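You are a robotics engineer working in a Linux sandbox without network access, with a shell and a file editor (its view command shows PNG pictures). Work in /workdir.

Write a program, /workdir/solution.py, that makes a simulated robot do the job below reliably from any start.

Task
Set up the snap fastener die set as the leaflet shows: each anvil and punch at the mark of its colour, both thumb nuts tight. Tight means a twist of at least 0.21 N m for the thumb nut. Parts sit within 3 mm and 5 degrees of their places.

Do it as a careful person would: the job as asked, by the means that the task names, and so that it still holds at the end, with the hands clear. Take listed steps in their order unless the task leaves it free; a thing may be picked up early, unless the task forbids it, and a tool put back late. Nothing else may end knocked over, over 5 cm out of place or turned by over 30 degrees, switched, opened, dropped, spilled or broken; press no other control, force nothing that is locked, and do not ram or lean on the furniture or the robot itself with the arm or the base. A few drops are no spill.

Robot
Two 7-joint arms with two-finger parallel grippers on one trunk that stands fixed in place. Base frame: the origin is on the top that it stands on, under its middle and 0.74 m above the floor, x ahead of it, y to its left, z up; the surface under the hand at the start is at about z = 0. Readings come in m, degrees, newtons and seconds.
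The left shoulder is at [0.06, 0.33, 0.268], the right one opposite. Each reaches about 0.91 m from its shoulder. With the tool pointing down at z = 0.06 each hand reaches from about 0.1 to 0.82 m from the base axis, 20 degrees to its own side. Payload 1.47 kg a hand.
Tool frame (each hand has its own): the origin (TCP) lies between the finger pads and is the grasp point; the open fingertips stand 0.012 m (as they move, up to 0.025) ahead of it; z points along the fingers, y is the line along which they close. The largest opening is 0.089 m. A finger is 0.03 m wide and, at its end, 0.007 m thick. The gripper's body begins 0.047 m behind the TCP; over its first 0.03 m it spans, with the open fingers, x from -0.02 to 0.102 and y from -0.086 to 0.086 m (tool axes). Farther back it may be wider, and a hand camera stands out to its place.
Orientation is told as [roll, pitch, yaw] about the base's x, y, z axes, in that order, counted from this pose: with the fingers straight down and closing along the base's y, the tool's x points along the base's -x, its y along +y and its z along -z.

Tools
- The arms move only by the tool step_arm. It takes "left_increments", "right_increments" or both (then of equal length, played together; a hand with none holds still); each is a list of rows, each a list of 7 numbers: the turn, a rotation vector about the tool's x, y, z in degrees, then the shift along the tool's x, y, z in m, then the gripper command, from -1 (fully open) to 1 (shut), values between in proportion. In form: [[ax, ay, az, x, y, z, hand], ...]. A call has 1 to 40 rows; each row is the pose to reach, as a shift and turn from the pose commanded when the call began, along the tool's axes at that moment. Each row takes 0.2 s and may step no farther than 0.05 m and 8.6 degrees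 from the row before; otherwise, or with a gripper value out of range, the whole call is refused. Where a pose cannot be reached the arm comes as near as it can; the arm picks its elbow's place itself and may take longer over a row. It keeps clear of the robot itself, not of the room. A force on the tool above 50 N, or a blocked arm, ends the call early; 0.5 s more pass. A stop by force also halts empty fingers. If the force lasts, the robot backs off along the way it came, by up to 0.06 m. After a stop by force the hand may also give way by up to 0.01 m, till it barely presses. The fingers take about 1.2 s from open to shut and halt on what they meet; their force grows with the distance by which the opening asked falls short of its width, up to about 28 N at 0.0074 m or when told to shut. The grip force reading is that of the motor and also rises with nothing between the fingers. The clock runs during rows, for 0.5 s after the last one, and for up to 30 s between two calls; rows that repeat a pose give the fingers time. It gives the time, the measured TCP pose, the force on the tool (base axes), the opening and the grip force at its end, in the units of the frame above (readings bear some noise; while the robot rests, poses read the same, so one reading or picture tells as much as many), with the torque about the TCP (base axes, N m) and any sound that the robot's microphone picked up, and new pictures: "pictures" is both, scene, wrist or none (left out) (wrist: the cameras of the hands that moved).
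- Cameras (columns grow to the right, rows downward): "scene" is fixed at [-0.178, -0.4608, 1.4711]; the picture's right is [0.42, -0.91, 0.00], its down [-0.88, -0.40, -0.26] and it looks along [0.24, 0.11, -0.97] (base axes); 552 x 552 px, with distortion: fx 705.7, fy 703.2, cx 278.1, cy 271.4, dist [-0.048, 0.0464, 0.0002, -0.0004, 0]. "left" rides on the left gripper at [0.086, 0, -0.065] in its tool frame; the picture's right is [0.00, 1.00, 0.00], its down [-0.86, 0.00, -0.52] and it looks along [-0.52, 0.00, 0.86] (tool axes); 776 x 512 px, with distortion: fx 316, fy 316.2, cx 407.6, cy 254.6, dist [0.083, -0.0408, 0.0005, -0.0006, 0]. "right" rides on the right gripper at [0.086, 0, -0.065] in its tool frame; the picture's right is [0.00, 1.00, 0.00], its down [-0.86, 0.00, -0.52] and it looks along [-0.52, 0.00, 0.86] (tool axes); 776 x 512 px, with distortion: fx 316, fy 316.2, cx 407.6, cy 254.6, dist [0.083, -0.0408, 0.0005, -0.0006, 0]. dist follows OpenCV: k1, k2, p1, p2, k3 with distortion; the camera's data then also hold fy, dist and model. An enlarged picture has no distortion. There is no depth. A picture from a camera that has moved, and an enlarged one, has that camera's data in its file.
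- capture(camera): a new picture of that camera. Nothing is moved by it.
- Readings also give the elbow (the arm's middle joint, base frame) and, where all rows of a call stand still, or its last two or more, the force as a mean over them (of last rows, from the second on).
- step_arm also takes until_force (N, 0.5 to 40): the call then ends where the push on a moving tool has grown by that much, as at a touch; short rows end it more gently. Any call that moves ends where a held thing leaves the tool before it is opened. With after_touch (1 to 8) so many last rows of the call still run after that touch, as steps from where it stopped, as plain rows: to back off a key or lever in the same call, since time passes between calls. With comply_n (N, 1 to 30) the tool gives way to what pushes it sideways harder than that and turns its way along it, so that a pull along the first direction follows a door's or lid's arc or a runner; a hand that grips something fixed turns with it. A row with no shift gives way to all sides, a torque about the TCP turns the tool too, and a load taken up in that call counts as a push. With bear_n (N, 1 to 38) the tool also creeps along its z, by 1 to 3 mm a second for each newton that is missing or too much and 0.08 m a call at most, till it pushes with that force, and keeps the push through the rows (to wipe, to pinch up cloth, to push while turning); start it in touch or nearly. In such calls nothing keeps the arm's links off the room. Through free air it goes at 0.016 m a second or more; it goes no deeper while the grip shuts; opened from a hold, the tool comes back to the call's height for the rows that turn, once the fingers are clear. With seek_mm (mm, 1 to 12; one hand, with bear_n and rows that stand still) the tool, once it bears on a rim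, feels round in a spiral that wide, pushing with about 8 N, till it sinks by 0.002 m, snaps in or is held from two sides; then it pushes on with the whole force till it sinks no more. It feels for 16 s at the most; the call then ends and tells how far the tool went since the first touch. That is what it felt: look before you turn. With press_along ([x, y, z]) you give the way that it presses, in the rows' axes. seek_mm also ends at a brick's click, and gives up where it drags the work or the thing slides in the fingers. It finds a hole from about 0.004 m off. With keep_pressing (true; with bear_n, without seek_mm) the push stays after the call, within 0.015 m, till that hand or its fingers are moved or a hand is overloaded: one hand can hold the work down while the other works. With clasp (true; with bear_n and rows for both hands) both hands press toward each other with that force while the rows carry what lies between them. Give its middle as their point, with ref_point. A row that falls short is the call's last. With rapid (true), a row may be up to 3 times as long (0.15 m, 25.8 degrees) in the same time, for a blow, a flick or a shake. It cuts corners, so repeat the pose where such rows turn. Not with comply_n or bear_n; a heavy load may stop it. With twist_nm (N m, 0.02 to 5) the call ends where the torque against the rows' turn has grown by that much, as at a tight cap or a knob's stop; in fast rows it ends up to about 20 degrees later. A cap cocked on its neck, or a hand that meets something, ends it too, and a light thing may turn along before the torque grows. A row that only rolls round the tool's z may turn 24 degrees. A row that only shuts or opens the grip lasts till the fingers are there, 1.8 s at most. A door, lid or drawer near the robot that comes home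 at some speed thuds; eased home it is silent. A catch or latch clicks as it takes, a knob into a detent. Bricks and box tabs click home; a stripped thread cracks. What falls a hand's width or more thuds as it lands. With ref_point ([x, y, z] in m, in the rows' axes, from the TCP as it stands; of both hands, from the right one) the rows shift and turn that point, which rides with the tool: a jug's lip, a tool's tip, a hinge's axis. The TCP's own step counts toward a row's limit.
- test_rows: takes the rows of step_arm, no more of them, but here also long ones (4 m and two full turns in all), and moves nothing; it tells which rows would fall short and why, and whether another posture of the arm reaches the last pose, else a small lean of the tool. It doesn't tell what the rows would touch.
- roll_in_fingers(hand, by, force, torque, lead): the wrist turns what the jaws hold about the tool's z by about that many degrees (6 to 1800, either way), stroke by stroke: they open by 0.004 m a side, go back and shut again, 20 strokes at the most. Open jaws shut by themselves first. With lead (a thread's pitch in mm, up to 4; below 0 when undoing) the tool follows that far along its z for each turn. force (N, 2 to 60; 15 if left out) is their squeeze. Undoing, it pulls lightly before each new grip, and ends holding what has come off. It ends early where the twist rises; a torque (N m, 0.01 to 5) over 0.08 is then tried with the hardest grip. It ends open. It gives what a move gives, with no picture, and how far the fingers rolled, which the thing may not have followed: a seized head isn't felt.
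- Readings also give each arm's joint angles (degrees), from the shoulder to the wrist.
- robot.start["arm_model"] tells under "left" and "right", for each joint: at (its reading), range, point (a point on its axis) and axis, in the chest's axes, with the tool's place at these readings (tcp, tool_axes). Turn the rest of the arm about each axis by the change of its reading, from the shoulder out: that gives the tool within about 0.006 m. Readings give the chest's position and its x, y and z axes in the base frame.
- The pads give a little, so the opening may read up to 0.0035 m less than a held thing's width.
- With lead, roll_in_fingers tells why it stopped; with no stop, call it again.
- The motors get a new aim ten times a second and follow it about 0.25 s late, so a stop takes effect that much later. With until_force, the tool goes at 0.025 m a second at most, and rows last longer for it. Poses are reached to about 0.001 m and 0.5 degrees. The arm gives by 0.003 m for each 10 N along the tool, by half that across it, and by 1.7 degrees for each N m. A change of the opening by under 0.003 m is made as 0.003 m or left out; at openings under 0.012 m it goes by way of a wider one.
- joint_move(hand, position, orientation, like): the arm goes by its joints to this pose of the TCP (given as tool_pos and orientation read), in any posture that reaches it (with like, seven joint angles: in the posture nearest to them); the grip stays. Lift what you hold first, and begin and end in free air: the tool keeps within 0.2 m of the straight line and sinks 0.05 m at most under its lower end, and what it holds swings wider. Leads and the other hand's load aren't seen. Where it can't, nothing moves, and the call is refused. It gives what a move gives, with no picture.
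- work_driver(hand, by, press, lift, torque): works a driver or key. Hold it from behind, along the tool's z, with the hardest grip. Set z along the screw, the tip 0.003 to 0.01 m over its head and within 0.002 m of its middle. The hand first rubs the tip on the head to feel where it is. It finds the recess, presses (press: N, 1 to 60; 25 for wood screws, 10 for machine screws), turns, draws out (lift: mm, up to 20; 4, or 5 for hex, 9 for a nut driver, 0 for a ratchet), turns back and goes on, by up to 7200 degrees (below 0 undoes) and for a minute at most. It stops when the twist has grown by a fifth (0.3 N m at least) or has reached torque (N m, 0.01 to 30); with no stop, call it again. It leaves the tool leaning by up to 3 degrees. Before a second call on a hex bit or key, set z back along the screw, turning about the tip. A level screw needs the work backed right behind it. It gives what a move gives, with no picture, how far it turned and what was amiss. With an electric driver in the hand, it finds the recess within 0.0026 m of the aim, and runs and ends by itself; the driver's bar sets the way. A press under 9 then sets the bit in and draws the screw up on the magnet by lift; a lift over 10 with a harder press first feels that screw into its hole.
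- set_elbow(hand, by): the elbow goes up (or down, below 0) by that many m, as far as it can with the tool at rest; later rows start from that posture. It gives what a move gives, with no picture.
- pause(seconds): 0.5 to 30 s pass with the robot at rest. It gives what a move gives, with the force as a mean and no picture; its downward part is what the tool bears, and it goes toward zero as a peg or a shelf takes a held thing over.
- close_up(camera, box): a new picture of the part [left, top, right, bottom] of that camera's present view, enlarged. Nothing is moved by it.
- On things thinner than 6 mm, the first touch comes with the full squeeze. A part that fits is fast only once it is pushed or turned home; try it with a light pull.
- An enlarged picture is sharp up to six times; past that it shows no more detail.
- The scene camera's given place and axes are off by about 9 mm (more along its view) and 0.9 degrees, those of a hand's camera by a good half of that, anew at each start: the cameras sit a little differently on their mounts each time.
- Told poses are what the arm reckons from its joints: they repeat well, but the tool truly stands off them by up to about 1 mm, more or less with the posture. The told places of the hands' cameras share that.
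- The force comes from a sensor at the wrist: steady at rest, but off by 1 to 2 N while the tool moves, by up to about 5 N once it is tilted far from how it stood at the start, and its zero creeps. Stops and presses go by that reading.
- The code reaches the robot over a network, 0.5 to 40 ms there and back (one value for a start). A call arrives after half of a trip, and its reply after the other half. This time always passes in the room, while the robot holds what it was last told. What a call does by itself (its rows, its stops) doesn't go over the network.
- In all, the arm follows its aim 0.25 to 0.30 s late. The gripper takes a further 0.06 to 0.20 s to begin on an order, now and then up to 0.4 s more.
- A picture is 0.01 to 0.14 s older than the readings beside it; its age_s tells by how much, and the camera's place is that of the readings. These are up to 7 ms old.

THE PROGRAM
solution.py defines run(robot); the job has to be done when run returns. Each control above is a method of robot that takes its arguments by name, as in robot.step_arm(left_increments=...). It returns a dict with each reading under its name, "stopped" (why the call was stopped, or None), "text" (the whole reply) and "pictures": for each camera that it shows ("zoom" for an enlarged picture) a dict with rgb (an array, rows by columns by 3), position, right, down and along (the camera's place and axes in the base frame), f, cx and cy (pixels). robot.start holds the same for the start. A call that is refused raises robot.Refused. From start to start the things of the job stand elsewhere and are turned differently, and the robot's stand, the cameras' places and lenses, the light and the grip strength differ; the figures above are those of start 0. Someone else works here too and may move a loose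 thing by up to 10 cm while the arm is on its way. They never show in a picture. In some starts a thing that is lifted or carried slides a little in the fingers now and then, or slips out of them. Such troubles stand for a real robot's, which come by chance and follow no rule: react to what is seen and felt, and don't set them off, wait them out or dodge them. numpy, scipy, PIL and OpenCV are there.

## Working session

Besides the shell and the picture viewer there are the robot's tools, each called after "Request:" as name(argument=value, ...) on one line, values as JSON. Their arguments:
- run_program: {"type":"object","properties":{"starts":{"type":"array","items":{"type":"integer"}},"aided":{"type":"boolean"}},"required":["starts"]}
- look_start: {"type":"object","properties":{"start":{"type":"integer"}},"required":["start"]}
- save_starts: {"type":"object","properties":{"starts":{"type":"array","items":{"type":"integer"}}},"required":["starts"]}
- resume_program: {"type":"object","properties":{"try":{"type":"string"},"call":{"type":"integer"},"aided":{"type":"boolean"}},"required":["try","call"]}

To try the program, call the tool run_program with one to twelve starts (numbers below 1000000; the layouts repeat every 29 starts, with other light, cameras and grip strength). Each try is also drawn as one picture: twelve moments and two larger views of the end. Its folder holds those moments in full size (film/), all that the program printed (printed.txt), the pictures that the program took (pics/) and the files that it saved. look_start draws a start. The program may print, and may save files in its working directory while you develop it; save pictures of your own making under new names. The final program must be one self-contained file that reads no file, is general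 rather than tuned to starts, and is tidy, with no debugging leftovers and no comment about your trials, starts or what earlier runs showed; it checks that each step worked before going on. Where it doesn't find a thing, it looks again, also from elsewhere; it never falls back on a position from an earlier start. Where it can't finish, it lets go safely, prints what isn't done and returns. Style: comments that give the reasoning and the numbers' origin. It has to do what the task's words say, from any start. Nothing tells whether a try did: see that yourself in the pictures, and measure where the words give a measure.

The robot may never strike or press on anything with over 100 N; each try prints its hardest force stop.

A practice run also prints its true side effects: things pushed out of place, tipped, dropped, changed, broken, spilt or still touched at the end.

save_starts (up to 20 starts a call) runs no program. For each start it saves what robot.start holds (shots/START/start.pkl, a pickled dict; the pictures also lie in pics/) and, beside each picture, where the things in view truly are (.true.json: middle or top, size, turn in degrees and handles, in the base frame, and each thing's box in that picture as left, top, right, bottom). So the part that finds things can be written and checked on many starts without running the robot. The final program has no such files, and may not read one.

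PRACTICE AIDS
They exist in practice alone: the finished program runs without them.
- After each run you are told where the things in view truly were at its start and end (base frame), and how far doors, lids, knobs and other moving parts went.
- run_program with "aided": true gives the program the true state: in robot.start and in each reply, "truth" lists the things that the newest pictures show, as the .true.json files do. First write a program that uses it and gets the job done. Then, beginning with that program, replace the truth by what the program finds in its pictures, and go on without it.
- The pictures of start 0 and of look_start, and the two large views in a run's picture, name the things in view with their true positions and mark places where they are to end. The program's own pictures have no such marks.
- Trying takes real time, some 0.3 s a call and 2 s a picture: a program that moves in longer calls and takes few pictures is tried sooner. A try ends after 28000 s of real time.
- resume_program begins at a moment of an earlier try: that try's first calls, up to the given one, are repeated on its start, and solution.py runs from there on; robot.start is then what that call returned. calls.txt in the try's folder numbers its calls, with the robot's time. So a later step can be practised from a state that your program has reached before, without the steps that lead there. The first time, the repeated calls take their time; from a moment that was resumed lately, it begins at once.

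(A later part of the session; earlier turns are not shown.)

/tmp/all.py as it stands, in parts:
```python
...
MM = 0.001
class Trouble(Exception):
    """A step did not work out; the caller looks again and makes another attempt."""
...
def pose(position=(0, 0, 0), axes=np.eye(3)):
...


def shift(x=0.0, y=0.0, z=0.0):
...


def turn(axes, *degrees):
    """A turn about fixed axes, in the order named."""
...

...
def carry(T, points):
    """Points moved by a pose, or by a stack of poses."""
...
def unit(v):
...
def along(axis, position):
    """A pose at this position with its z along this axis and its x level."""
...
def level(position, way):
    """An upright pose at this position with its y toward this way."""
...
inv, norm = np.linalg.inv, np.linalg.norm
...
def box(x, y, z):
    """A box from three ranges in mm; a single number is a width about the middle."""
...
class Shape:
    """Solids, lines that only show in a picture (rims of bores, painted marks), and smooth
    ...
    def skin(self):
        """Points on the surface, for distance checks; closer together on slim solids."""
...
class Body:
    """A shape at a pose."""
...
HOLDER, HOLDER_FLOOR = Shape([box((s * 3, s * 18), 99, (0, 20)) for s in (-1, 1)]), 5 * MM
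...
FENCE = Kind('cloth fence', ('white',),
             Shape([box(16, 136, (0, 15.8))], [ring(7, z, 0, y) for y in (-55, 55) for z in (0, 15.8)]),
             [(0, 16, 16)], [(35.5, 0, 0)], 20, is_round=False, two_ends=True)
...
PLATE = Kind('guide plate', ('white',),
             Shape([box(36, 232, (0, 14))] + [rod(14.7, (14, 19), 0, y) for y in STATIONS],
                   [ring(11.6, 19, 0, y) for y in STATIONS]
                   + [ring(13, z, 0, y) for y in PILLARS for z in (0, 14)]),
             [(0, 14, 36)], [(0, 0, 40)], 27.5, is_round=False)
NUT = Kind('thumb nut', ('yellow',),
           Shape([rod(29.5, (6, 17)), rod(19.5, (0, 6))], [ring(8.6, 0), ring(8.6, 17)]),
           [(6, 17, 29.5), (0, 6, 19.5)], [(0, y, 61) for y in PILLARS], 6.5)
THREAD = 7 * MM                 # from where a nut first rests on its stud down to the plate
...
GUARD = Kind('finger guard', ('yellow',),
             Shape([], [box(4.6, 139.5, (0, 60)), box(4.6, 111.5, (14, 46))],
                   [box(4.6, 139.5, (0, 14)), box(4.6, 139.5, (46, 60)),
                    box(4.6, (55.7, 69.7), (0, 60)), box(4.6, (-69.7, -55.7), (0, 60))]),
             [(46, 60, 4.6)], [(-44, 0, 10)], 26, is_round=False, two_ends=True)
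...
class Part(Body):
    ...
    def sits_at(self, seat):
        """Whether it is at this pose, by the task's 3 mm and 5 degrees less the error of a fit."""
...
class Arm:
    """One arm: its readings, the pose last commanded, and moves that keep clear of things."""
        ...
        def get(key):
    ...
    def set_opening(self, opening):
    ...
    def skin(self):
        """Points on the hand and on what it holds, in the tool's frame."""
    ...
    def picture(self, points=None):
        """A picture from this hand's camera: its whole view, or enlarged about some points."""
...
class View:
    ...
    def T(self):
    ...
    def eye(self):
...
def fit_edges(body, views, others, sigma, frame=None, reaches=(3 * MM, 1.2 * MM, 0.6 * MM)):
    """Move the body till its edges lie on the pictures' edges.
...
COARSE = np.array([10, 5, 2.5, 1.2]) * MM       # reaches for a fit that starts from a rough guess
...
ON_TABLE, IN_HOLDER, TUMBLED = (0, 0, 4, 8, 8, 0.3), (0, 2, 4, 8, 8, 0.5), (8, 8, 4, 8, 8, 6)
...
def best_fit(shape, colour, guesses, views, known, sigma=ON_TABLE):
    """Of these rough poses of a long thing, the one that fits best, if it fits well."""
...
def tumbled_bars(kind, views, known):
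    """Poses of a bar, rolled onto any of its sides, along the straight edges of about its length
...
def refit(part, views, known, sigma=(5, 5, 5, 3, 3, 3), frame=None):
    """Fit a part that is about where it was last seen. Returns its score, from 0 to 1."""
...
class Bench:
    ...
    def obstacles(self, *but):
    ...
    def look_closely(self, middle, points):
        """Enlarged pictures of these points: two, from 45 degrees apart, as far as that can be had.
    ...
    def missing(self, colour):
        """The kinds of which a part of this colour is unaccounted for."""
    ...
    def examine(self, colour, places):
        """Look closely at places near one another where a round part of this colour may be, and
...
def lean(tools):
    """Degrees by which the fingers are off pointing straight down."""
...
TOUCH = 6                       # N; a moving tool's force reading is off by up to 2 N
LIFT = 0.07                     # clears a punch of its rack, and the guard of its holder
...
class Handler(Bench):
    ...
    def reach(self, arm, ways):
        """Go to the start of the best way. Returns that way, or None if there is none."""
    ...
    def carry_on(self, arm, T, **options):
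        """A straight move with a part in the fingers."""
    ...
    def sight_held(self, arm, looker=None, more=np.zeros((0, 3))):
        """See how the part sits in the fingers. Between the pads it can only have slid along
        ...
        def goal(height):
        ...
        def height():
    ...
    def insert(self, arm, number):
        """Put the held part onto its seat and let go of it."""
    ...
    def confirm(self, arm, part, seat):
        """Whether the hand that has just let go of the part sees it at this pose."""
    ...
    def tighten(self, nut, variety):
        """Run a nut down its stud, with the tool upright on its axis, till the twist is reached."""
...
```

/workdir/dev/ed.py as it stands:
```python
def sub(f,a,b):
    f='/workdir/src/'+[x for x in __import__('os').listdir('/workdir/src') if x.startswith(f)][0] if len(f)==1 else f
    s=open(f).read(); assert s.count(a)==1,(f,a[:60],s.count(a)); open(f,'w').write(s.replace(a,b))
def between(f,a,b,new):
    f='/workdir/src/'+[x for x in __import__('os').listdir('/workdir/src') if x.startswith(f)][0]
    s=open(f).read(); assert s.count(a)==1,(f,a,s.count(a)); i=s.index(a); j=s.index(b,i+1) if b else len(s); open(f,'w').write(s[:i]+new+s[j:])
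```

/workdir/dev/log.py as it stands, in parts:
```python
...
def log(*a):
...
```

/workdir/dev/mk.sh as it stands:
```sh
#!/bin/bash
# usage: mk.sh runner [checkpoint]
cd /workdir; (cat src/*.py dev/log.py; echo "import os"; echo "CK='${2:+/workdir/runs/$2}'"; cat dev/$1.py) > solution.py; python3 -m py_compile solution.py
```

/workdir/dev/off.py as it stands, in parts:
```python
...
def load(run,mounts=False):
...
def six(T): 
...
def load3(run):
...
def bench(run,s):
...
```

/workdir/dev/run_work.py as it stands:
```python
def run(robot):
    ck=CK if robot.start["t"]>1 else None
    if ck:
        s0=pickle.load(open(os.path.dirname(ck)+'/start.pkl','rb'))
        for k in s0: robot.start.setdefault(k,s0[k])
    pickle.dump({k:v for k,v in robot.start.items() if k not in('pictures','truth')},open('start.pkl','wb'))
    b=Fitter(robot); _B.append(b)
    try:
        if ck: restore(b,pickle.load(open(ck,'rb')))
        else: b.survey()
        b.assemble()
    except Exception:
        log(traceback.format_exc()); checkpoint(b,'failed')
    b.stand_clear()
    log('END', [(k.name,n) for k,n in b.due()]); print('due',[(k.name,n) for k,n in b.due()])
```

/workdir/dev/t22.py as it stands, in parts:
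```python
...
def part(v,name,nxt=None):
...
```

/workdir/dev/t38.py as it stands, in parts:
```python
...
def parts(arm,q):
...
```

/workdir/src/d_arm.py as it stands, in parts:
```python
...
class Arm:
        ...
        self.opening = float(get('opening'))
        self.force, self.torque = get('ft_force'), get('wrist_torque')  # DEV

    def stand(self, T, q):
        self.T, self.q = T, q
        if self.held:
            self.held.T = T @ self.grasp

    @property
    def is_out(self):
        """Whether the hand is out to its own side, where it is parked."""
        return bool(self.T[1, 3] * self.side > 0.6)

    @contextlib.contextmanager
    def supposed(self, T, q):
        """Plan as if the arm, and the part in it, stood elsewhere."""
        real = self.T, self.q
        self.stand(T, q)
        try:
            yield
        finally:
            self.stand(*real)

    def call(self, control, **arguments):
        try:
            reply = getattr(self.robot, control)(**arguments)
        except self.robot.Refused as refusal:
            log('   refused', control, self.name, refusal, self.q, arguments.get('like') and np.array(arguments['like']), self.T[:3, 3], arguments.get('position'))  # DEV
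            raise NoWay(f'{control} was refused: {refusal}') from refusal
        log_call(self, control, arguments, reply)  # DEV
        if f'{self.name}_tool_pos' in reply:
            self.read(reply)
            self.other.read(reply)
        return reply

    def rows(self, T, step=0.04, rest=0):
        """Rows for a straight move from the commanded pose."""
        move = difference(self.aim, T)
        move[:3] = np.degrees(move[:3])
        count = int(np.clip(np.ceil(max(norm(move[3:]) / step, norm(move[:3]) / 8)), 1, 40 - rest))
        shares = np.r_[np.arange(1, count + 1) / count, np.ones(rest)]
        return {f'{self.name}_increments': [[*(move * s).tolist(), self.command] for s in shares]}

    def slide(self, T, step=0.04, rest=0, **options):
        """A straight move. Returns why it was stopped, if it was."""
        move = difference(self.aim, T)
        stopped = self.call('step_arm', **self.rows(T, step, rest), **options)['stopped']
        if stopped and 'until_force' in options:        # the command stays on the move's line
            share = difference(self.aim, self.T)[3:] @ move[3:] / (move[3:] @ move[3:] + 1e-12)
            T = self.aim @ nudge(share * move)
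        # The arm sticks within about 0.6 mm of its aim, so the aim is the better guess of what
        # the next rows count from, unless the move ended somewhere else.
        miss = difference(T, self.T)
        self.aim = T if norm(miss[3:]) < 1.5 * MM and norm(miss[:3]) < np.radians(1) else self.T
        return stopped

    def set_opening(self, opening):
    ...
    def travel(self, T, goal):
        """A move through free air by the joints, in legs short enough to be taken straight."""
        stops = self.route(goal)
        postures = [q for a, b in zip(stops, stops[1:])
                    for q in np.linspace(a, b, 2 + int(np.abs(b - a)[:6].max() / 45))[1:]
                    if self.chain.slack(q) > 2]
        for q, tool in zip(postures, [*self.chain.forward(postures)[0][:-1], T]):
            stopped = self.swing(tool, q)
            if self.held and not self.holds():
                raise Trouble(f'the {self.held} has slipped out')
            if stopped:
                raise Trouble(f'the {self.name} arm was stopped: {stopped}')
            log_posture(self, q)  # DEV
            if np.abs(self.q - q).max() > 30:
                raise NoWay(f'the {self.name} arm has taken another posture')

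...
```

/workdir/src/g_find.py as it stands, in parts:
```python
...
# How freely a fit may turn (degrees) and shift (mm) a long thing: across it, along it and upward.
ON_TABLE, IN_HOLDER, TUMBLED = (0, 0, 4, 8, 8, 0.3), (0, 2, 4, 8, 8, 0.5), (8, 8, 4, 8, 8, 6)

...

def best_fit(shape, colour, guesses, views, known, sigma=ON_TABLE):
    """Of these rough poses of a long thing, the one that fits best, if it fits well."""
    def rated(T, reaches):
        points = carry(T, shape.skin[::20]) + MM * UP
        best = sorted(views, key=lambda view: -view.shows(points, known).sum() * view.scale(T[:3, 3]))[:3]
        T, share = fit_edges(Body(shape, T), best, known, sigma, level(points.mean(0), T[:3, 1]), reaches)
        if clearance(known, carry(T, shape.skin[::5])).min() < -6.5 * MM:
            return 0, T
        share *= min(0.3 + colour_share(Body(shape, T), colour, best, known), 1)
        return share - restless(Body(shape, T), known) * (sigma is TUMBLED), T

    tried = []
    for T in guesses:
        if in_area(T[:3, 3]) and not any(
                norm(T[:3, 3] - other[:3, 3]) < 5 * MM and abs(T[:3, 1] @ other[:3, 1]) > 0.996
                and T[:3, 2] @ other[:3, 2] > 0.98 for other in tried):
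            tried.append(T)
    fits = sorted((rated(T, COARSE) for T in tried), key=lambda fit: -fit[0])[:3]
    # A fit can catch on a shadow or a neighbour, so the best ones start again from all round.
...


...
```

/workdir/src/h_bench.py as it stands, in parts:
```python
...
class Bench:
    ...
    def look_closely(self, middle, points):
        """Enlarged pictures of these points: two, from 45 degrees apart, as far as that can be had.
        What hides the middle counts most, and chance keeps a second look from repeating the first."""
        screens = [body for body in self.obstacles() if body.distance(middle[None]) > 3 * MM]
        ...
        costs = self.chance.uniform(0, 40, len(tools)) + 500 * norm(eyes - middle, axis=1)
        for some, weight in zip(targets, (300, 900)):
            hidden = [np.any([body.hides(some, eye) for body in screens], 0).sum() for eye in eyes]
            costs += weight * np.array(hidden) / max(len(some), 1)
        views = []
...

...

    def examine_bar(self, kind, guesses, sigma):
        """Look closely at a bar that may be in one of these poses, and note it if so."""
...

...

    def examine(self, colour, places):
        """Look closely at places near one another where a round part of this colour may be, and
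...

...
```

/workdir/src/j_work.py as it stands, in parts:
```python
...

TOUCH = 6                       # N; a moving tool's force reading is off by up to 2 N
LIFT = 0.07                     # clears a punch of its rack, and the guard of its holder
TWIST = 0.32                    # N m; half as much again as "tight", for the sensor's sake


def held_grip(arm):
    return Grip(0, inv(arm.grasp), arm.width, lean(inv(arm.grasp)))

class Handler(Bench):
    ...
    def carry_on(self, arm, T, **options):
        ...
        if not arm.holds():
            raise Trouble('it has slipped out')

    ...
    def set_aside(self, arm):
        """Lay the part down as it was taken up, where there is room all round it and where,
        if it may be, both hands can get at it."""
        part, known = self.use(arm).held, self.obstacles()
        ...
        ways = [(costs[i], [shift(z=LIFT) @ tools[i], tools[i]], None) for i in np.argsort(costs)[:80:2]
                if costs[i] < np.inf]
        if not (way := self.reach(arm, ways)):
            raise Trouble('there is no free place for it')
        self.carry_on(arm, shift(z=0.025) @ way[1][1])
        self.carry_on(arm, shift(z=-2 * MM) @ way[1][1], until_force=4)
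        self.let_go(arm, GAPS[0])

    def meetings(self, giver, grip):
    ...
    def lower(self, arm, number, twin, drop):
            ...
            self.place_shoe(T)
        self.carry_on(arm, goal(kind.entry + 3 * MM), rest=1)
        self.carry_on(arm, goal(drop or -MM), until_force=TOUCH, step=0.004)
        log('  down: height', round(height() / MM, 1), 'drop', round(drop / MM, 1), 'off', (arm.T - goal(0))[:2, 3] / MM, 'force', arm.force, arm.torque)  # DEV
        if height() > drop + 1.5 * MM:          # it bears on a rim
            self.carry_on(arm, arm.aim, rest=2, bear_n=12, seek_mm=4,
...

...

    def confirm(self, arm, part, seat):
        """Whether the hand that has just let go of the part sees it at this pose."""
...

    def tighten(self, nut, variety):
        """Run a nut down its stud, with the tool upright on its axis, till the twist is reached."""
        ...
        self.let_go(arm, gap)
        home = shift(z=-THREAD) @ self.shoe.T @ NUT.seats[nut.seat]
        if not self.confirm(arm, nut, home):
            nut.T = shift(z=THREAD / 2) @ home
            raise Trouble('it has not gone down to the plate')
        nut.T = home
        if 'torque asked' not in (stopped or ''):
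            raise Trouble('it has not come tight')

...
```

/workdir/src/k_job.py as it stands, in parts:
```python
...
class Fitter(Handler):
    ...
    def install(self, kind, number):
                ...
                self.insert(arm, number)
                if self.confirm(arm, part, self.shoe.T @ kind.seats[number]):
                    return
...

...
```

```bash
cd /workdir/dev; cat > t44.py <<'EOF'
from off import *
import off
off.log=lambda *a:None; off.true_off=lambda *a:''
from multiprocessing import Pool
runs=sorted(os.path.basename(r) for r in glob.glob('/workdir/runs/02[234]_*'))
def variant(k):
    ends=[box(4.6,(y,y),(z,z)) for y in (-69.75,69.75) for z in (0,60)]
    return Shape([], [box(4.6, 139.5, (0, 60)), box(4.6, 111.5, (14, 46))]+k*ends,
                   [box(4.6, 139.5, (0, 14)), box(4.6, 139.5, (46, 60)),
                    box(4.6, (55.7, 69.7), (0, 60)), box(4.6, (-69.7, -55.7), (0, 60))])
def one(run):
    V=load3(run); out=[]
    for i,v in enumerate(V):
        s=v.meta['state']; k=0 if v.meta['hand']=='left' else 1; h=s['arms'][k]['held']
        if h is None or s['parts'][h][0]!='finger guard' or not v.meta.get('truth'): continue
        tr=v.meta['truth']; tr=tr['things'] if isinstance(tr,dict) else tr
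        tr=[t for t in tr if t['name']=='finger guard']
        if not tr or tr[0].get('tilt',9)>1: continue
        b=bench(run,s); arm=b.arms[k]; arm.picture=lambda pts,v=v:v; part=arm.held
        true=level(tr[0]['centre'],part.T[:3,1])@shift(z=-0.03)
        true=shift(*(part.T-true)[0,3]*np.array([1,0,0]))@true
        row=[]
        for kk in (0,3,8):
            part.shape=variant(kk); errs=[]
            for d in (np.eye(4),shift(0,0.002,0),shift(0,-0.003,-0.002),shift(z=.05)@turn('x',3)@shift(z=-.05),shift(z=.052)@turn('x',-4)@shift(z=-.05),shift(z=.056)@turn('x',8)@shift(z=-.05)):
                part.T=true@d
                try: b.sight_held(arm); e=six(inv(true)@part.T); errs.append((e[0],e[4],e[5]))
                except Trouble: errs.append((np.nan,)*3)
            row.append(errs)
        out.append(row); break
    return out
if __name__=='__main__':
    with Pool(2) as p: R=np.array(sum(p.map(one,runs),[]))
    np.save('/tmp/R.npy',R); print(R.shape)
    for k in range(3):
        print('variant',k,'nan',np.isnan(R[:,k,:,0]).sum())
        for c,n in enumerate(('tilt','y','z')): print('  ',n,'median',np.nanmedian(np.abs(R[:,k,:,c]),0).round(1),'p90',np.nanpercentile(np.abs(R[:,k,:,c]),90,axis=0).round(1))
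EOF
time timeout 560 python3 t44.py
```

```text
(17, 3, 6, 3)
variant 0 nan 0
   tilt median [0.3 0.9 0.7 1.6 2.5 2.2] p90 [0.7 1.3 1.6 3.1 3.5 7.6]
   y median [0.4 0.9 2.  1.3 2.  2.1] p90 [0.9 1.4 2.9 2.8 3.2 6.6]
   z median [0.2 0.1 1.9 0.2 2.1 5.5] p90 [0.3 0.5 2.1 0.3 2.4 6.5]
variant 1 nan 0
   tilt median [0.2 0.8 0.5 1.5 2.6 4.2] p90 [0.6 1.5 2.2 2.7 3.  8.4]
   y median [0.4 1.2 2.4 1.2 2.2 3.5] p90 [0.8 2.5 3.4 2.5 2.9 7.7]
   z median [0.2 0.3 1.8 0.4 2.2 5. ] p90 [0.4 1.7 3.  1.3 2.8 6.6]
variant 2 nan 0
   tilt median [0.2 0.6 0.5 0.6 2.5 1.6] p90 [ 0.5  1.9  2.1  2.5  3.3 10.6]
   y median [0.4 0.8 2.2 0.9 2.1 1. ] p90 [0.8 2.1 3.7 2.3 2.7 9.1]
   z median [0.1 0.6 1.5 0.4 2.2 4.9] p90 [0.4 1.4 2.5 1.2 3.5 7.5]
real	2m36.422s
user	5m6.137s
sys	0m0.806s
```

```bash
cd /workdir; cat > /tmp/e2.py <<'EOF'
import sys; sys.path.insert(0,'/workdir/dev')
from ed import *
sub('d',"raise Trouble(f'the {self.held} has slipped out')","raise Trouble('it has slipped out')")
sub('g','''ON_TABLE, IN_HOLDER, TUMBLED = (0, 0, 4, 8, 8, 0.3), (0, 2, 4, 8, 8, 0.5), (8, 8, 4, 8, 8, 6)''',
 '''UPRIGHT, TUMBLED = (0, 0, 4, 8, 8, 0.2), (8, 8, 4, 8, 8, 6)''')
sub('g','sigma=ON_TABLE','sigma=UPRIGHT')
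between('h','    def examine_bar(','    def examine(','''    @property
    def holder(self):
        return next((body for body in self.fixtures if body.shape is HOLDER), None)

    def examine_bar(self, kind, guesses, sigma):
        """Look closely at a bar that may be in one of these poses, and note it if so. Under an
        upright guard is its holder."""
        points = carry(np.array(guesses), kind.shape.skin[::10]).reshape(-1, 3)
        with contextlib.suppress(Trouble):
            views = self.look_closely(points.mean(0), points)
            T = best_fit(kind.shape, kind.colours[0], guesses, views, self.obstacles(), sigma)
            if T is None:
                return
            self.parts.append(Part(kind, kind.colours[0], T))
            if kind is GUARD and sigma is UPRIGHT and not self.holder:
                foot = level(T[:3, 3] * (1, 1, 0), T[:3, 1])
                T, _ = fit_edges(Body(HOLDER, foot), views, self.obstacles(), (0, 0, 0.5, 1, 5, 0), foot,
                                 COARSE[1:])
                self.fixtures.append(Body(HOLDER, T))

    def find_bars(self, views, tumbled):
        """A bar that stands as it should shows by its colour or by its two holes. One that may
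        have fallen is searched for by its edges, and seen from near in every attitude."""
        for kind, hints in ((GUARD, functools.partial(long_patches, views, 'yellow', 0.045, 0.14)),
                            (PLATE, functools.partial(hole_pairs, views, 0.014, 0.2)),
                            (FENCE, functools.partial(hole_pairs, views, 0.016, 0.11))):
            colour, known = kind.colours[0], self.obstacles()
            if kind not in self.missing(colour):
                continue
            guesses = [shift(z=HOLDER_FLOOR * (kind is GUARD)) @ T for T in hints(known)]
            if (T := best_fit(kind.shape, colour, guesses, views, known)) is not None:
                self.examine_bar(kind, [T], UPRIGHT)
            if tumbled and kind in self.missing(colour):
                guesses += tumbled_bars(kind, views, known)
                if (T := best_fit(kind.shape, colour, guesses, views, known, TUMBLED)) is not None:
                    axis = pose((kind.shape.low + kind.shape.high) / 2)
                    rolls = (0,) if kind is GUARD else (0, 90, 180, 270)
                    attitudes = [T @ axis @ turn('y', roll) @ inv(axis) for roll in rolls]
                    self.examine_bar(kind, attitudes, TUMBLED)

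''')
sub('h','''        What hides the middle counts most, and chance keeps a second look from repeating the first."""''',
'''        What hides the middle counts most, a long thing is best seen from its side, and chance
        keeps a second look from repeating the first."""''')
sub('h','''        for some, weight in zip(targets, (300, 900)):
''','''        spreads, axes = np.linalg.eigh(np.cov(points.T))
        costs += 400 * (1 - spreads[1] / spreads[2]) * (unit(eyes - middle) @ axes[:, 2]) ** 2
        for some, weight in zip(targets, (300, 900)):
''')
between('j','    def confirm(','    def tighten(','''    def confirm(self, arm, part, place):
        """Whether the part that this hand has just let go is seen at this place on the shoe. The
        hand sees a bar end on, which would not show that it is cocked, so that takes more views."""
        part.T = self.shoe.T @ place
        views = ([arm.picture(part.points)] if part.kind.is_round
                 else self.look_closely(part.middle, part.points))
        part.T = seat = self.shoe.T @ place
        score = refit(part, views, self.obstacles(part), (1, 1, 1, 1, 1, 1.5))
        log('  seated', part, round(float(score), 2), six(inv(seat) @ part.T), part.sits_at(seat))  # DEV
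        return score > 0.55 and part.sits_at(seat)

''')
sub('j','''        home = shift(z=-THREAD) @ self.shoe.T @ NUT.seats[nut.seat]
        if not self.confirm(arm, nut, home):
            nut.T = shift(z=THREAD / 2) @ home
            raise Trouble('it has not gone down to the plate')
        nut.T = home
''','''        home = shift(z=-THREAD) @ NUT.seats[nut.seat]
        if not self.confirm(arm, nut, home):
            nut.T = shift(z=THREAD / 2) @ self.shoe.T @ home
            raise Trouble('it has not gone down to the plate')
        nut.T = self.shoe.T @ home
''')
sub('k','self.confirm(arm, part, self.shoe.T @ kind.seats[number])','self.confirm(arm, part, kind.seats[number])')
sub('j','''        """Lay the part down as it was taken up, where there is room all round it and where,
        if it may be, both hands can get at it."""''','''        """Lay the part down as it was taken up, where there is room all round it and where,
        if it may be, both hands can get at it. The guard would fall over, and goes into its holder."""''')
sub('j','''                if costs[i] < np.inf]
        if not (way := self.reach(arm, ways)):
            raise Trouble('there is no free place for it')
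''','''                if costs[i] < np.inf]
        if part.kind is GUARD and self.holder:
            tools = shift(z=HOLDER_FLOOR) @ self.holder.T @ GUARD.twins @ inv(arm.grasp)
            ways += [(-500, [shift(z=LIFT) @ tool, tool], None) for tool in tools[lean(tools) < 45]]
        if not (way := self.reach(arm, ways)):
            raise Trouble('there is no free place for it')
''')
EOF
python3 /tmp/e2.py; grep -n "IN_HOLDER\|ON_TABLE" src/*.py; ls runs/024_start9/ck* | tr '\n' ' '; tail -4 runs/024_start9/calls.txt | cut -c1-200; grep -n "close_up" runs/024_start9/calls.txt | tail -4 | cut -c1-120; wc -l runs/024_start9/calls.txt; ls dev
```

```text
runs/024_start9/ck116.pkl runs/024_start9/ck155.pkl runs/024_start9/ck178.pkl runs/024_start9/ck208.pkl runs/024_start9/ck215.pkl runs/024_start9/ck229.pkl runs/024_start9/ck271.pkl runs/024_start9/ck298.pkl runs/024_start9/ck317.pkl runs/024_start9/ck338.pkl runs/024_start9/ck359.pkl runs/024_start9/ck380.pkl runs/024_start9/ck400.pkl runs/024_start9/ck414.pkl runs/024_start9/ck428.pkl runs/024_start9/ck451.pkl runs/024_start9/ck473.pkl runs/024_start9/ck497.pkl runs/024_start9/ck517.pkl runs/024_start9/ck529.pkl runs/024_start9/ck550.pkl runs/024_start9/ck573.pkl runs/024_start9/ck615.pkl 651 1498.2 s joint_move
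652 1498.3 s close_up
653 1501.2 s joint_move
654 1503.2 s joint_move
635:635 1468.5 s close_up
642:642 1479.6 s close_up
650:650 1493.1 s close_up
652:652 1498.3 s close_up
654 runs/024_start9/calls.txt
build.sh
cal.pkl
collect.py
collect2.py
dims.py
e1.py
e2.py
e3.py
e4.py
ed.py
lg.sh
log.py
mini.py
mk.sh
off.py
run_probe.py
run_see.py
run_self.py
run_work.py
sm.sh
src_v1
t1.py
t10.py
t11.py
t12.py
t13.py
t14.py
t15.py
t16.py
t17.py
t18.py
t19.py
t2.py
t20.py
t21.py
t22.py
t23.py
t24.py
t25.py
t26.py
t3.py
t30.py
t31.py
t32.py
t33.py
t34.py
t35.py
t36.py
t37.py
t38.py
t39.py
t4.py
t40.py
t41.py
t42.py
t43.py
t44.py
t5.py
t6.py
t7.py
t8.py
t9.py
unused.py
util.py
```

```bash
cd /workdir/dev; python3 - <<'EOF'
import pickle
meta=[]
with open('/workdir/runs/024_start9/views.pkl','rb') as fh:
    while fh.peek(1): meta+=pickle.load(fh)
s=meta[149]['state']; print(s['n']); pickle.dump(s,open('/workdir/runs/024_start9/ck642.pkl','wb'))
EOF
sed 's/^        b.assemble()/        g=[p for p in b.parts if p.kind is GUARD][0]\n        if not b.confirm(b.arms[0],g,GUARD.seats[0]): b.find_again(g,[g.T])\n        b.note_seated(); b.assemble()/' run_work.py > run_cocked.py
cat > run_drop.py <<'EOF'

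_DROP={}
_swing=Arm.swing
def swing(self,T,q):
    r=_swing(self,T,q)
    p=self.held
    if p is not None and self.other.held is None and _DROP.get(p.kind.name,0)>0 and (_RNG.random()<0.45 or self.T[2,3]<0.17):
        _DROP[p.kind.name]-=1
        log('!! TEST DROP',p,self.T[:3,3],round(float(lean(self.T))))
        self.set_opening(self.width+0.015); self.set_opening(0)
    return r
Arm.swing=swing
_RNG=np.random.default_rng(int(time.time()))
_DROP.update({'cloth fence':1,'guide plate':1,'finger guard':1,'thumb nut':2,'pillar spacer':1,'anvil':1,'urethane spring':1,'punch':1})
EOF
cat run_work.py >> run_drop.py; cd ..; dev/mk.sh run_cocked 024_start9/ck642.pkl
```

```text
642
```

Request:
resume_program(try="024_start9", call=642, aided=true)

```text
start 9: the program ran to its end; ended at 1657 s after 101 calls; force stops 0; side effects: none; picture: runs/025_start9/film.png
truly, at the start (base frame, m): anvil middle [0.139, 0.071, 0.013], turned 12.0 degrees; punch middle [0.425, 0.019, 0.01], turned 100.0 degrees; urethane spring middle [0.252, -0.381, 0.01], turned 64.0 degrees; anvil middle [0.313, 0.052, 0.013], turned -161.0 degrees; punch middle [0.367, 0.206, 0.01], turned 16.0 degrees; urethane spring middle [0.142, -0.409, 0.01], turned 176.0 degrees; anvil middle [0.275, 0.26, 0.011], turned 161.0 degrees; punch middle [0.335, 0.16, 0.038], turned -90.0 degrees; urethane spring middle [0.547, -0.339, 0.01], turned 31.0 degrees; cloth fence middle [0.47, 0.154, 0.008], turned 87.0 degrees; guide plate middle [0.379, -0.288, 0.01], turned -110.0 degrees; pillar spacer middle [0.184, -0.286, 0.02], turned -126.0 degrees; pillar spacer middle [0.45, -0.08, 0.02], turned -47.0 degrees; finger guard middle [0.425, 0.24, 0.035], turned -90.0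 degrees; thumb nut middle [0.2, -0.428, 0.009], turned 111.0 degrees; thumb nut middle [0.384, -0.462, 0.009], turned -146.0 degrees
truly, at the end (base frame, m): anvil middle [0.295, -0.065, 0.021], turned -58.0 degrees; punch middle [0.295, -0.064, 0.078], turned -71.0 degrees; urethane spring middle [0.296, -0.154, 0.084], turned 58.0 degrees; anvil middle [0.295, -0.11, 0.021], turned 169.0 degrees; punch middle [0.295, -0.109, 0.078], turned 109.0 degrees; urethane spring middle [0.295, -0.109, 0.084], turned 176.0 degrees; anvil middle [0.295, -0.155, 0.021], turned 117.0 degrees; punch middle [0.295, -0.154, 0.078], turned -121.0 degrees; urethane spring middle [0.295, -0.064, 0.084], turned 71.0 degrees; cloth fence middle [0.331, -0.11, 0.028], turned 90.0 degrees; guide plate middle [0.295, -0.11, 0.07], turned -90.0 degrees; pillar spacer middle [0.295, -0.01, 0.04], turned 160.0 degrees; pillar spacer middle [0.295, -0.21, 0.04], turned -62.0 degrees; finger guard middle [0.251, -0.11, 0.06], turned -90.0 degrees; thumb nut middle [0.295, -0.21, 0.083], turned 158.0 degrees; thumb nut middle [0.295, -0.01, 0.083], turned -59.0 degrees
due []
```

```bash
cd /workdir; cut -c1-170 runs/025_start9/log.txt | sed -E 's/ +/ /g'; dev/mk.sh run_drop
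```

```text
[1033s c655 #4] seated yellow finger guard 0.29 [-0.23 -0.4 0.2 0.71 -0.18 -1.15] True
[1039s c659 #6] best fit yellow 0.77 1 [ -16.43 0.03 -0.03 251.24 -123.48 39.65]
[1039s c659 #6] == checkpoint 659 finger guard 0
[1047s c661 #6] pick yellow finger guard right direct cost 48 slant 0 width 5 gap 0.007 lean 16 [(198, 'left'), (96, 'right')]
[1048s c663 #7] hover yellow finger guard score 0.81 TRUE-EST [-0.2 -1.3 -0.8] tilt 16 vs 15 moved [0.18 0.94 0.44] turned [ 1.04 0.54 -0.02]
[1053s c668 #7] insert yellow finger guard right cost 0 drop 0.0 lean 0
[1053s c669 #8] held yellow finger guard score 0.92 0.92 TRUE-EST [-0.4 -1. -0.9] tilt 1 vs 0 change [-0.09 -0.01 0.23 0.15 -0.06 -0.07]
[1056s c672 #9] held yellow finger guard score 0.95 0.95 TRUE-EST [ 0.6 -1.5 -1.6] tilt 1 vs 0 change [ 0.23 -0.03 0.16 0.16 -0.13 -0.19]
[1056s c672 #9] shoe 0.94 [ 0. -0. 0.02 0.06 -0.23 0.14]
[1057s c674 #9] down: height 24.6 drop 0.0 off [0.17 0.57] force [0. 0.3 0.7] [-0.05 -0.01 0.01]
[1063s c675 #9] seek: height 6.5 off [0.37 6.27] force [-0.2 -0.1 3.1] [-0.07 0.03 -0.01]
[1069s c682 #11] seated yellow finger guard 0.25 [-0.45 0.93 0.3 -0.83 -0.41 -0.19] True
[1078s c686 #13] best fit yellow 0.82 4 [ -15.93 0.11 -0.04 251.28 -120.84 39.52]
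[1078s c686 #13] == checkpoint 686 finger guard 0
[1087s c688 #13] pick yellow finger guard right direct cost 47 slant 0 width 5 gap 0.007 lean 16 [(197, 'left'), (95, 'right')]
[1088s c690 #14] hover yellow finger guard score 0.95 TRUE-EST [ 0. -1. -0.6] tilt 16 vs 15 moved [-0.09 1.23 0.31] turned [ 1.07 0.67 -0. ]
[1092s c695 #14] insert yellow finger guard right cost 0 drop 0.0 lean 0
[1093s c696 #15] held yellow finger guard score 0.98 0.98 TRUE-EST [-0.3 -1.7 -1.5] tilt 1 vs 1 change [ 0.07 0.71 0.43 0.08 -0.06 -0.35]
[1095s c699 #16] held yellow finger guard score 0.9 0.9 TRUE-EST [ 0.3 -1.8 -2.1] tilt 2 vs 0 change [ 0.05 0.36 0.01 0.12 -0.02 -0.11]
[1095s c699 #16] shoe 0.92 [ 0. -0. 0.03 -0. -0.12 0.08]
[1097s c701 #16] down: height 24.1 drop 0.0 off [0.33 0.17] force [-0.5 0.5 0. ] [-0.06 -0.08 0.01]
[1101s c702 #16] seek: height 7.7 off [0.33 5.47] force [-0.4 -0.3 1.2] [ 0.06 -0.04 0.02]
[1110s c709 #18] seated yellow finger guard 0.25 [-1.86 -0.88 0.68 0.94 -2.69 -1.05] True
[1115s c713 #19] posture off right [ 53.4 2.6 0. 108.8 -2.5 89.5 -6. ] [ 73.7 2.63 -20.88 108.96 -1.68 89.43 -7. ]
[1118s c714 #20] best fit yellow 0.87 4 [ -16.07 -0. -0.07 251.72 -121.82 39.5 ]
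[1118s c714 #20] == checkpoint 714 finger guard 0
[1126s c716 #20] pick yellow finger guard right direct cost 47 slant 0 width 5 gap 0.007 lean 16 [(197, 'left'), (102, 'right')]
[1127s c718 #21] hover yellow finger guard score 0.96 TRUE-EST [-0.2 -0.9 -0.3] tilt 16 vs 16 moved [-0.25 0.24 -0.02] turned [0.4 0.68 0.05]
[1132s c723 #21] insert yellow finger guard right cost 0 drop 0.0 lean 0
[1133s c724 #22] held yellow finger guard score 0.91 0.91 TRUE-EST [ 0.2 1.2 -5.1] tilt 1 vs 1 change [ 0.14 0.56 0.44 0.21 0.08 -0.1 ]
[1135s c727 #23] held yellow finger guard score 0.8 0.8 TRUE-EST [-0.3 0.8 -4.9] tilt 0 vs 0 change [ 0.05 -0.01 -0.05 0.14 -0.23 -0.02]
[1135s c727 #23] shoe 0.9 [ 0. -0. 0.01 0.08 -0.27 -0.06]
[1138s c729 #23] down: height 5.2 drop 0.0 off [-0. -0.1] force [-1. -0.5 1.8] [ 0.04 0. -0.03]
[1155s c730 #23] seek: height 3.9 off [ 0.5 -1.3] force [-5.1 0.1 11.5] [ 0.1 0.01 -0.69]
[1163s c737 #25] seated yellow finger guard 0.83 [ 0.19 0.04 0.31 -0.69 -0.77 -0.47] True
[1170s c743 #27] END []
```

```bash
cd /workdir; python3 - <<'EOF'
import glob,re,collections
ev=collections.defaultdict(list); n=collections.Counter()
for f in sorted(glob.glob('runs/02[0234]_*/log.txt')):
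    kind=None
    for l in open(f):
        if m:=re.search(r'\] insert \w+ (.*?) (left|right)',l): kind=m[1]
        if m:=re.search(r'down: height (\S+) drop (\S+)',l): n[kind]+=1; d=(m[1],m[2])
        if m:=re.search(r'seek: height (\S+) off \[(.*?)\]',l): ev[kind].append(f"{f[5:].split('/')[0].replace('_start','/')}:{d[0]}>{m[1]}({','.join('%.1f'%float(x) for x in m[2].split())})")
for k in n: print(k,n[k],len(ev[k]),' '.join(ev[k]) if k!='urethane spring' else '')
EOF
grep -B14 "TROUBLE" runs/024_start1/log.txt | cut -c1-170 | sed -E 's/ +/ /g'
```

```text
anvil 64 1 022/7:9.1>-0.9(-1.1,1.1)
cloth fence 20 0 
pillar spacer 40 0 
guide plate 20 0 
thumb nut 40 7 020/0:7.2>-1.1(-0.8,0.1) 022/6:7.5>-1.1(0.2,0.1) 023/15:7.4>-1.1(-0.7,0.3) 023/15:6.6>-0.9(-0.4,-0.1) 024/1:7.5>-1.1(0.1,1.7) 024/17:7.5>-1.1(-0.3,0.9) 024/3:7.5>-1.0(-1.9,1.1)
urethane spring 60 23 
punch 60 16 020/2:4.1>-0.6(1.4,0.8) 022/10:35.5>-0.3(0.1,1.0) 022/4:7.7>-0.4(0.7,0.4) 023/12:1.6>-0.9(2.3,-1.3) 023/12:5.6>-0.7(0.8,1.4) 023/12:2.8>0.2(0.5,-0.2) 023/13:6.3>-0.6(1.6,-0.7) 023/14:8.4>-0.7(0.4,1.5) 023/14:7.3>-0.7(1.8,0.6) 023/16:2.4>-0.7(1.3,1.2) 023/16:5.6>-0.1(1.5,1.2) 024/17:5.6>-1.7(0.8,1.5) 024/17:5.0>-0.3(-0.7,1.3) 024/18:3.6>-1.6(1.2,1.9) 024/3:6.5>1.3(-1.0,-1.9) 024/9:3.4>-1.1(0.7,1.0)
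finger guard 20 7 022/10:2.4>2.1(-2.0,-0.1) 022/7:2.9>1.9(0.5,-0.5) 022/8:1.8>-0.2(-0.8,-0.2) 023/11:23.9>0.1(-0.2,0.2) 023/15:5.4>4.5(-0.9,-0.5) 024/3:1.7>1.6(0.7,-0.1) 024/9:25.3>10.0(0.2,3.1)
[ 402s c195 #60] seated blue anvil 0.99 [-0.18 -0.2 -0. 0.22 -0.61 0.14] True
[ 402s c195 #60] == checkpoint 195 anvil 2
[ 436s c205 #60] pick red anvil right direct cost 93 slant 0 width 22 gap 0.007 lean 0 [(250, 'left'), (232, 'right')]
[ 437s c207 #61] hover red anvil score 1.0 TRUE-EST [ 0. 0.4 -0.4] tilt 0 vs 0 moved [0.05 0.42 0.12] turned [-0.15 0.11 -0. ]
[ 446s c214 #61] insert red anvil right cost 34 drop 1.8 lean 0
[ 447s c215 #62] held red anvil score 0.79 0.79 TRUE-EST [ 0.8 0.8 -0.3] tilt 0 vs 1 change [-0.02 -0.36 -0.01 -0.1 0.13 -0.36]
[ 451s c218 #63] far 0.53 [-0. 0.47 0.02 -0.35 -0.31 0.24]
[ 451s c218 #63] held red anvil score 0.57 0.57 TRUE-EST [ 0.9 0.5 -0.8] tilt 0 vs 0 change [-0.01 0.46 0.02 -0.1 -0.3 0. ]
[ 452s c218 #63] shoe 0.75 [-0. 0. 0.01 0.01 -0.39 0.26]
[ 455s c220 #63] down: height 1.7 drop 1.8 off [-0.13 0.44] force [ 0. 0.5 -0.6] [-0.06 -0.03 0.01]
[ 457s c224 #64] seated red anvil 0.9 [-0.1 -0.04 -0. 0.13 0.06 -0.12] True
[ 457s c224 #64] == checkpoint 224 cloth fence 0
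[ 467s c231 #64] pick white cloth fence left direct cost 108 slant 10 width 16 gap 0.007 lean 10 [(247, 'left'), (358, 'right')]
[ 468s c233 #65] hover white cloth fence score 0.96 TRUE-EST [0. 0.6 0.3] tilt 0 vs 0 moved [-0.36 -0.04 -1.29] turned [ 0.07 0.06 -0.34]
[ 529s c237 #65] TROUBLE white cloth fence it cannot be seated from this grip ~~~~~~~~~~~^^^^^^^^^^^^^
```

```bash
cd /workdir; cat > /tmp/e3.py <<'EOF'
import sys; sys.path.insert(0,'/workdir/dev')
from ed import *
sub('j','''        self.carry_on(arm, goal(kind.entry + 3 * MM), rest=1)
        self.carry_on(arm, goal(drop or -MM), until_force=TOUCH, step=0.004)
        log('  down: height', round(height() / MM, 1), 'drop', round(drop / MM, 1), 'off', (arm.T - goal(0))[:2, 3] / MM, 'force', arm.force, arm.torque)  # DEV
''','''        # A bar that bears with one end would turn in the fingers under the push of a seek, so it
        # is first tried lightly a little to either side.
        for offset in OFFSETS[:1] if kind.is_round else OFFSETS:
            aside = shift(*self.shoe.T[:3, :2] @ offset)
            self.carry_on(arm, aside @ goal(kind.entry + 3 * MM), rest=1)
            self.carry_on(arm, aside @ goal(drop or -MM), until_force=TOUCH if kind.is_round else LIGHT_TOUCH,
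                          step=0.004)
            log('  down: height', round(height() / MM, 1), 'drop', round(drop / MM, 1), 'off', (arm.T - goal(0))[:2, 3] / MM, 'force', arm.force, arm.torque)  # DEV
            if height() < 0.6 * kind.entry:
                break
''')
sub('j','''TOUCH = 6                       # N; a moving tool's force reading is off by up to 2 N
''','''TOUCH, LIGHT_TOUCH = 6, 4       # N; a moving tool's force reading is off by up to 2 N
''')
sub('j','''TWIST = 0.32                    # N m; half as much again as "tight", for the sensor's sake
''','''TWIST = 0.32                    # N m; half as much again as "tight", for the sensor's sake
# Offsets across and along the shoe at which a bar is tried. The steps are less than the guard's
# play in its slots, which is 1.5 mm across and 2.5 mm along.
OFFSETS = np.array([(0, 0), (0, 1.8), (0, -1.8), (0.8, 0), (-0.8, 0), (0, 3.6), (0, -3.6), (0, 0)]) * MM
''')
sub('j',"self.carry_on(arm, shift(z=-2 * MM) @ way[1][1], until_force=4)","self.carry_on(arm, shift(z=-2 * MM) @ way[1][1], until_force=LIGHT_TOUCH)")
sub('k',"until_force=4)","until_force=LIGHT_TOUCH)")
EOF
python3 /tmp/e3.py; dev/mk.sh run_drop
```

```text
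(no output)
```

Request:
run_program(starts=[12,17], aided=true)

```text
start 12: the program ran to its end; ended at 1641 s after 802 calls; force stops 0; side effects: none; picture: runs/026_start12/film.png
truly, at the start (base frame, m): anvil middle [0.255, 0.31, 0.019], turned -90.0 degrees; punch middle [0.314, 0.221, 0.01], turned -102.0 degrees; urethane spring middle [0.516, -0.27, 0.01], turned 30.0 degrees; anvil middle [0.092, 0.171, 0.013], turned -146.0 degrees; punch middle [0.293, 0.357, 0.01], turned -7.0 degrees; urethane spring middle [0.184, -0.144, 0.01], turned -132.0 degrees; anvil middle [0.224, 0.375, 0.013], turned 141.0 degrees; punch middle [0.38, 0.293, 0.01], turned 30.0 degrees; urethane spring middle [0.106, -0.219, 0.01], turned -95.0 degrees; cloth fence middle [0.446, 0.168, 0.008], turned 108.0 degrees; guide plate middle [0.403, -0.149, 0.01], turned -94.0 degrees; pillar spacer middle [0.16, -0.002, 0.02], turned -94.0 degrees; pillar spacer middle [0.349, -0.149, 0.02], turned -84.0 degrees; finger guard middle [0.425, 0.39, 0.035], turned -90.0 degrees; thumb nut middle [0.118, -0.138, 0.009], turned 132.0 degrees; thumb nut middle [0.292, -0.214, 0.009], turned 150.0 degrees
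truly, at the end (base frame, m): punch middle [0.295, 0.085, 0.078], turned -111.0 degrees; urethane spring middle [0.295, -0.005, 0.084], turned 73.0 degrees; punch middle [0.295, 0.04, 0.078], turned -61.0 degrees; urethane spring middle [0.295, 0.04, 0.084], turned -39.0 degrees; punch middle [0.295, -0.005, 0.078], turned -69.0 degrees; urethane spring middle [0.295, 0.085, 0.084], turned 161.0 degrees; cloth fence middle [0.331, 0.04, 0.028], turned 90.0 degrees; guide plate middle [0.295, 0.04, 0.07], turned -90.0 degrees; pillar spacer middle [0.295, -0.06, 0.04], turned -31.0 degrees; pillar spacer middle [0.295, 0.14, 0.04], turned -69.0 degrees; finger guard middle [0.251, 0.04, 0.06], turned -90.0 degrees; thumb nut middle [0.295, -0.06, 0.083], turned 10.0 degrees; thumb nut middle [0.295, 0.14, 0.083], turned -140.0 degrees
The green anvil: it has slipped out.
The blue anvil: the fingers missed it.
The white cloth fence: it has slipped out.
The black pillar spacer: it has slipped out.
The white guide plate: it has slipped out.
The yellow thumb nut: it has slipped out.
The yellow thumb nut: it has slipped out.
The orange urethane spring: it has slipped out.
The green punch: it has slipped out.
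The yellow finger guard: it has slipped out.
due []

start 17: the program ran to its end; ended at 1599 s after 763 calls; force stops 0; side effects: none; picture: runs/026_start17/film.png
truly, at the start (base frame, m): anvil middle [0.388, 0.295, 0.013], turned -162.0 degrees; punch middle [0.507, 0.299, 0.01], turned -70.0 degrees; urethane spring middle [0.255, -0.291, 0.01], turned -17.0 degrees; anvil middle [0.258, 0.212, 0.013], turned -85.0 degrees; punch middle [0.267, 0.487, 0.01], turned 20.0 degrees; urethane spring middle [0.39, -0.439, 0.01], turned 81.0 degrees; anvil middle [0.264, 0.413, 0.013], turned -41.0 degrees; punch middle [0.411, 0.221, 0.01], turned -10.0 degrees; cloth fence middle [0.409, 0.039, 0.008], turned 80.0 degrees; guide plate middle [0.374, -0.218, 0.01], turned 96.0 degrees; pillar spacer middle [0.447, -0.342, 0.02], turned 142.0 degrees; pillar spacer middle [0.467, -0.002, 0.02], turned -7.0 degrees; finger guard middle [0.425, 0.39, 0.035], turned -90.0 degrees; thumb nut middle [0.121, -0.182, 0.009], turned 78.0 degrees; thumb nut middle [0.191, -0.251, 0.009], turned 30.0 degrees; leaflet middle [0.604, 0.04, 0.133], turned -90.0 degrees
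truly, at the end (base frame, m): anvil middle [0.295, 0.085, 0.021], turned 170.0 degrees; punch middle [0.295, 0.085, 0.078], turned -21.0 degrees; urethane spring middle [0.296, 0.085, 0.084], turned -157.0 degrees; anvil middle [0.295, 0.04, 0.021], turned -146.0 degrees; punch middle [0.295, 0.04, 0.078], turned -34.0 degrees; urethane spring middle [0.296, 0.04, 0.084], turned 170.0 degrees; anvil middle [0.295, -0.005, 0.021], turned 103.0 degrees; punch middle [0.295, -0.005, 0.078], turned -91.0 degrees; urethane spring middle [0.295, -0.005, 0.084], turned -69.0 degrees; cloth fence middle [0.331, 0.04, 0.028], turned 90.0 degrees; guide plate middle [0.295, 0.04, 0.069], turned 90.0 degrees; pillar spacer middle [0.295, 0.14, 0.04], turned -143.0 degrees; pillar spacer middle [0.295, -0.06, 0.04], turned 1.0 degrees; finger guard middle [0.251, 0.04, 0.06], turned -90.0 degrees; thumb nut middle [0.295, -0.06, 0.082], turned 83.0 degrees; thumb nut middle [0.295, 0.14, 0.083], turned -8.0 degrees
The green anvil: it has slipped out.
The white cloth fence: it has slipped out.
The black pillar spacer: it has slipped out.
The white guide plate: it has slipped out.
The yellow thumb nut: it has slipped out.
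The yellow thumb nut: it has slipped out.
The orange urethane spring: it has slipped out.
The green punch: it has slipped out.
The yellow finger guard: it has slipped out.
due []
```

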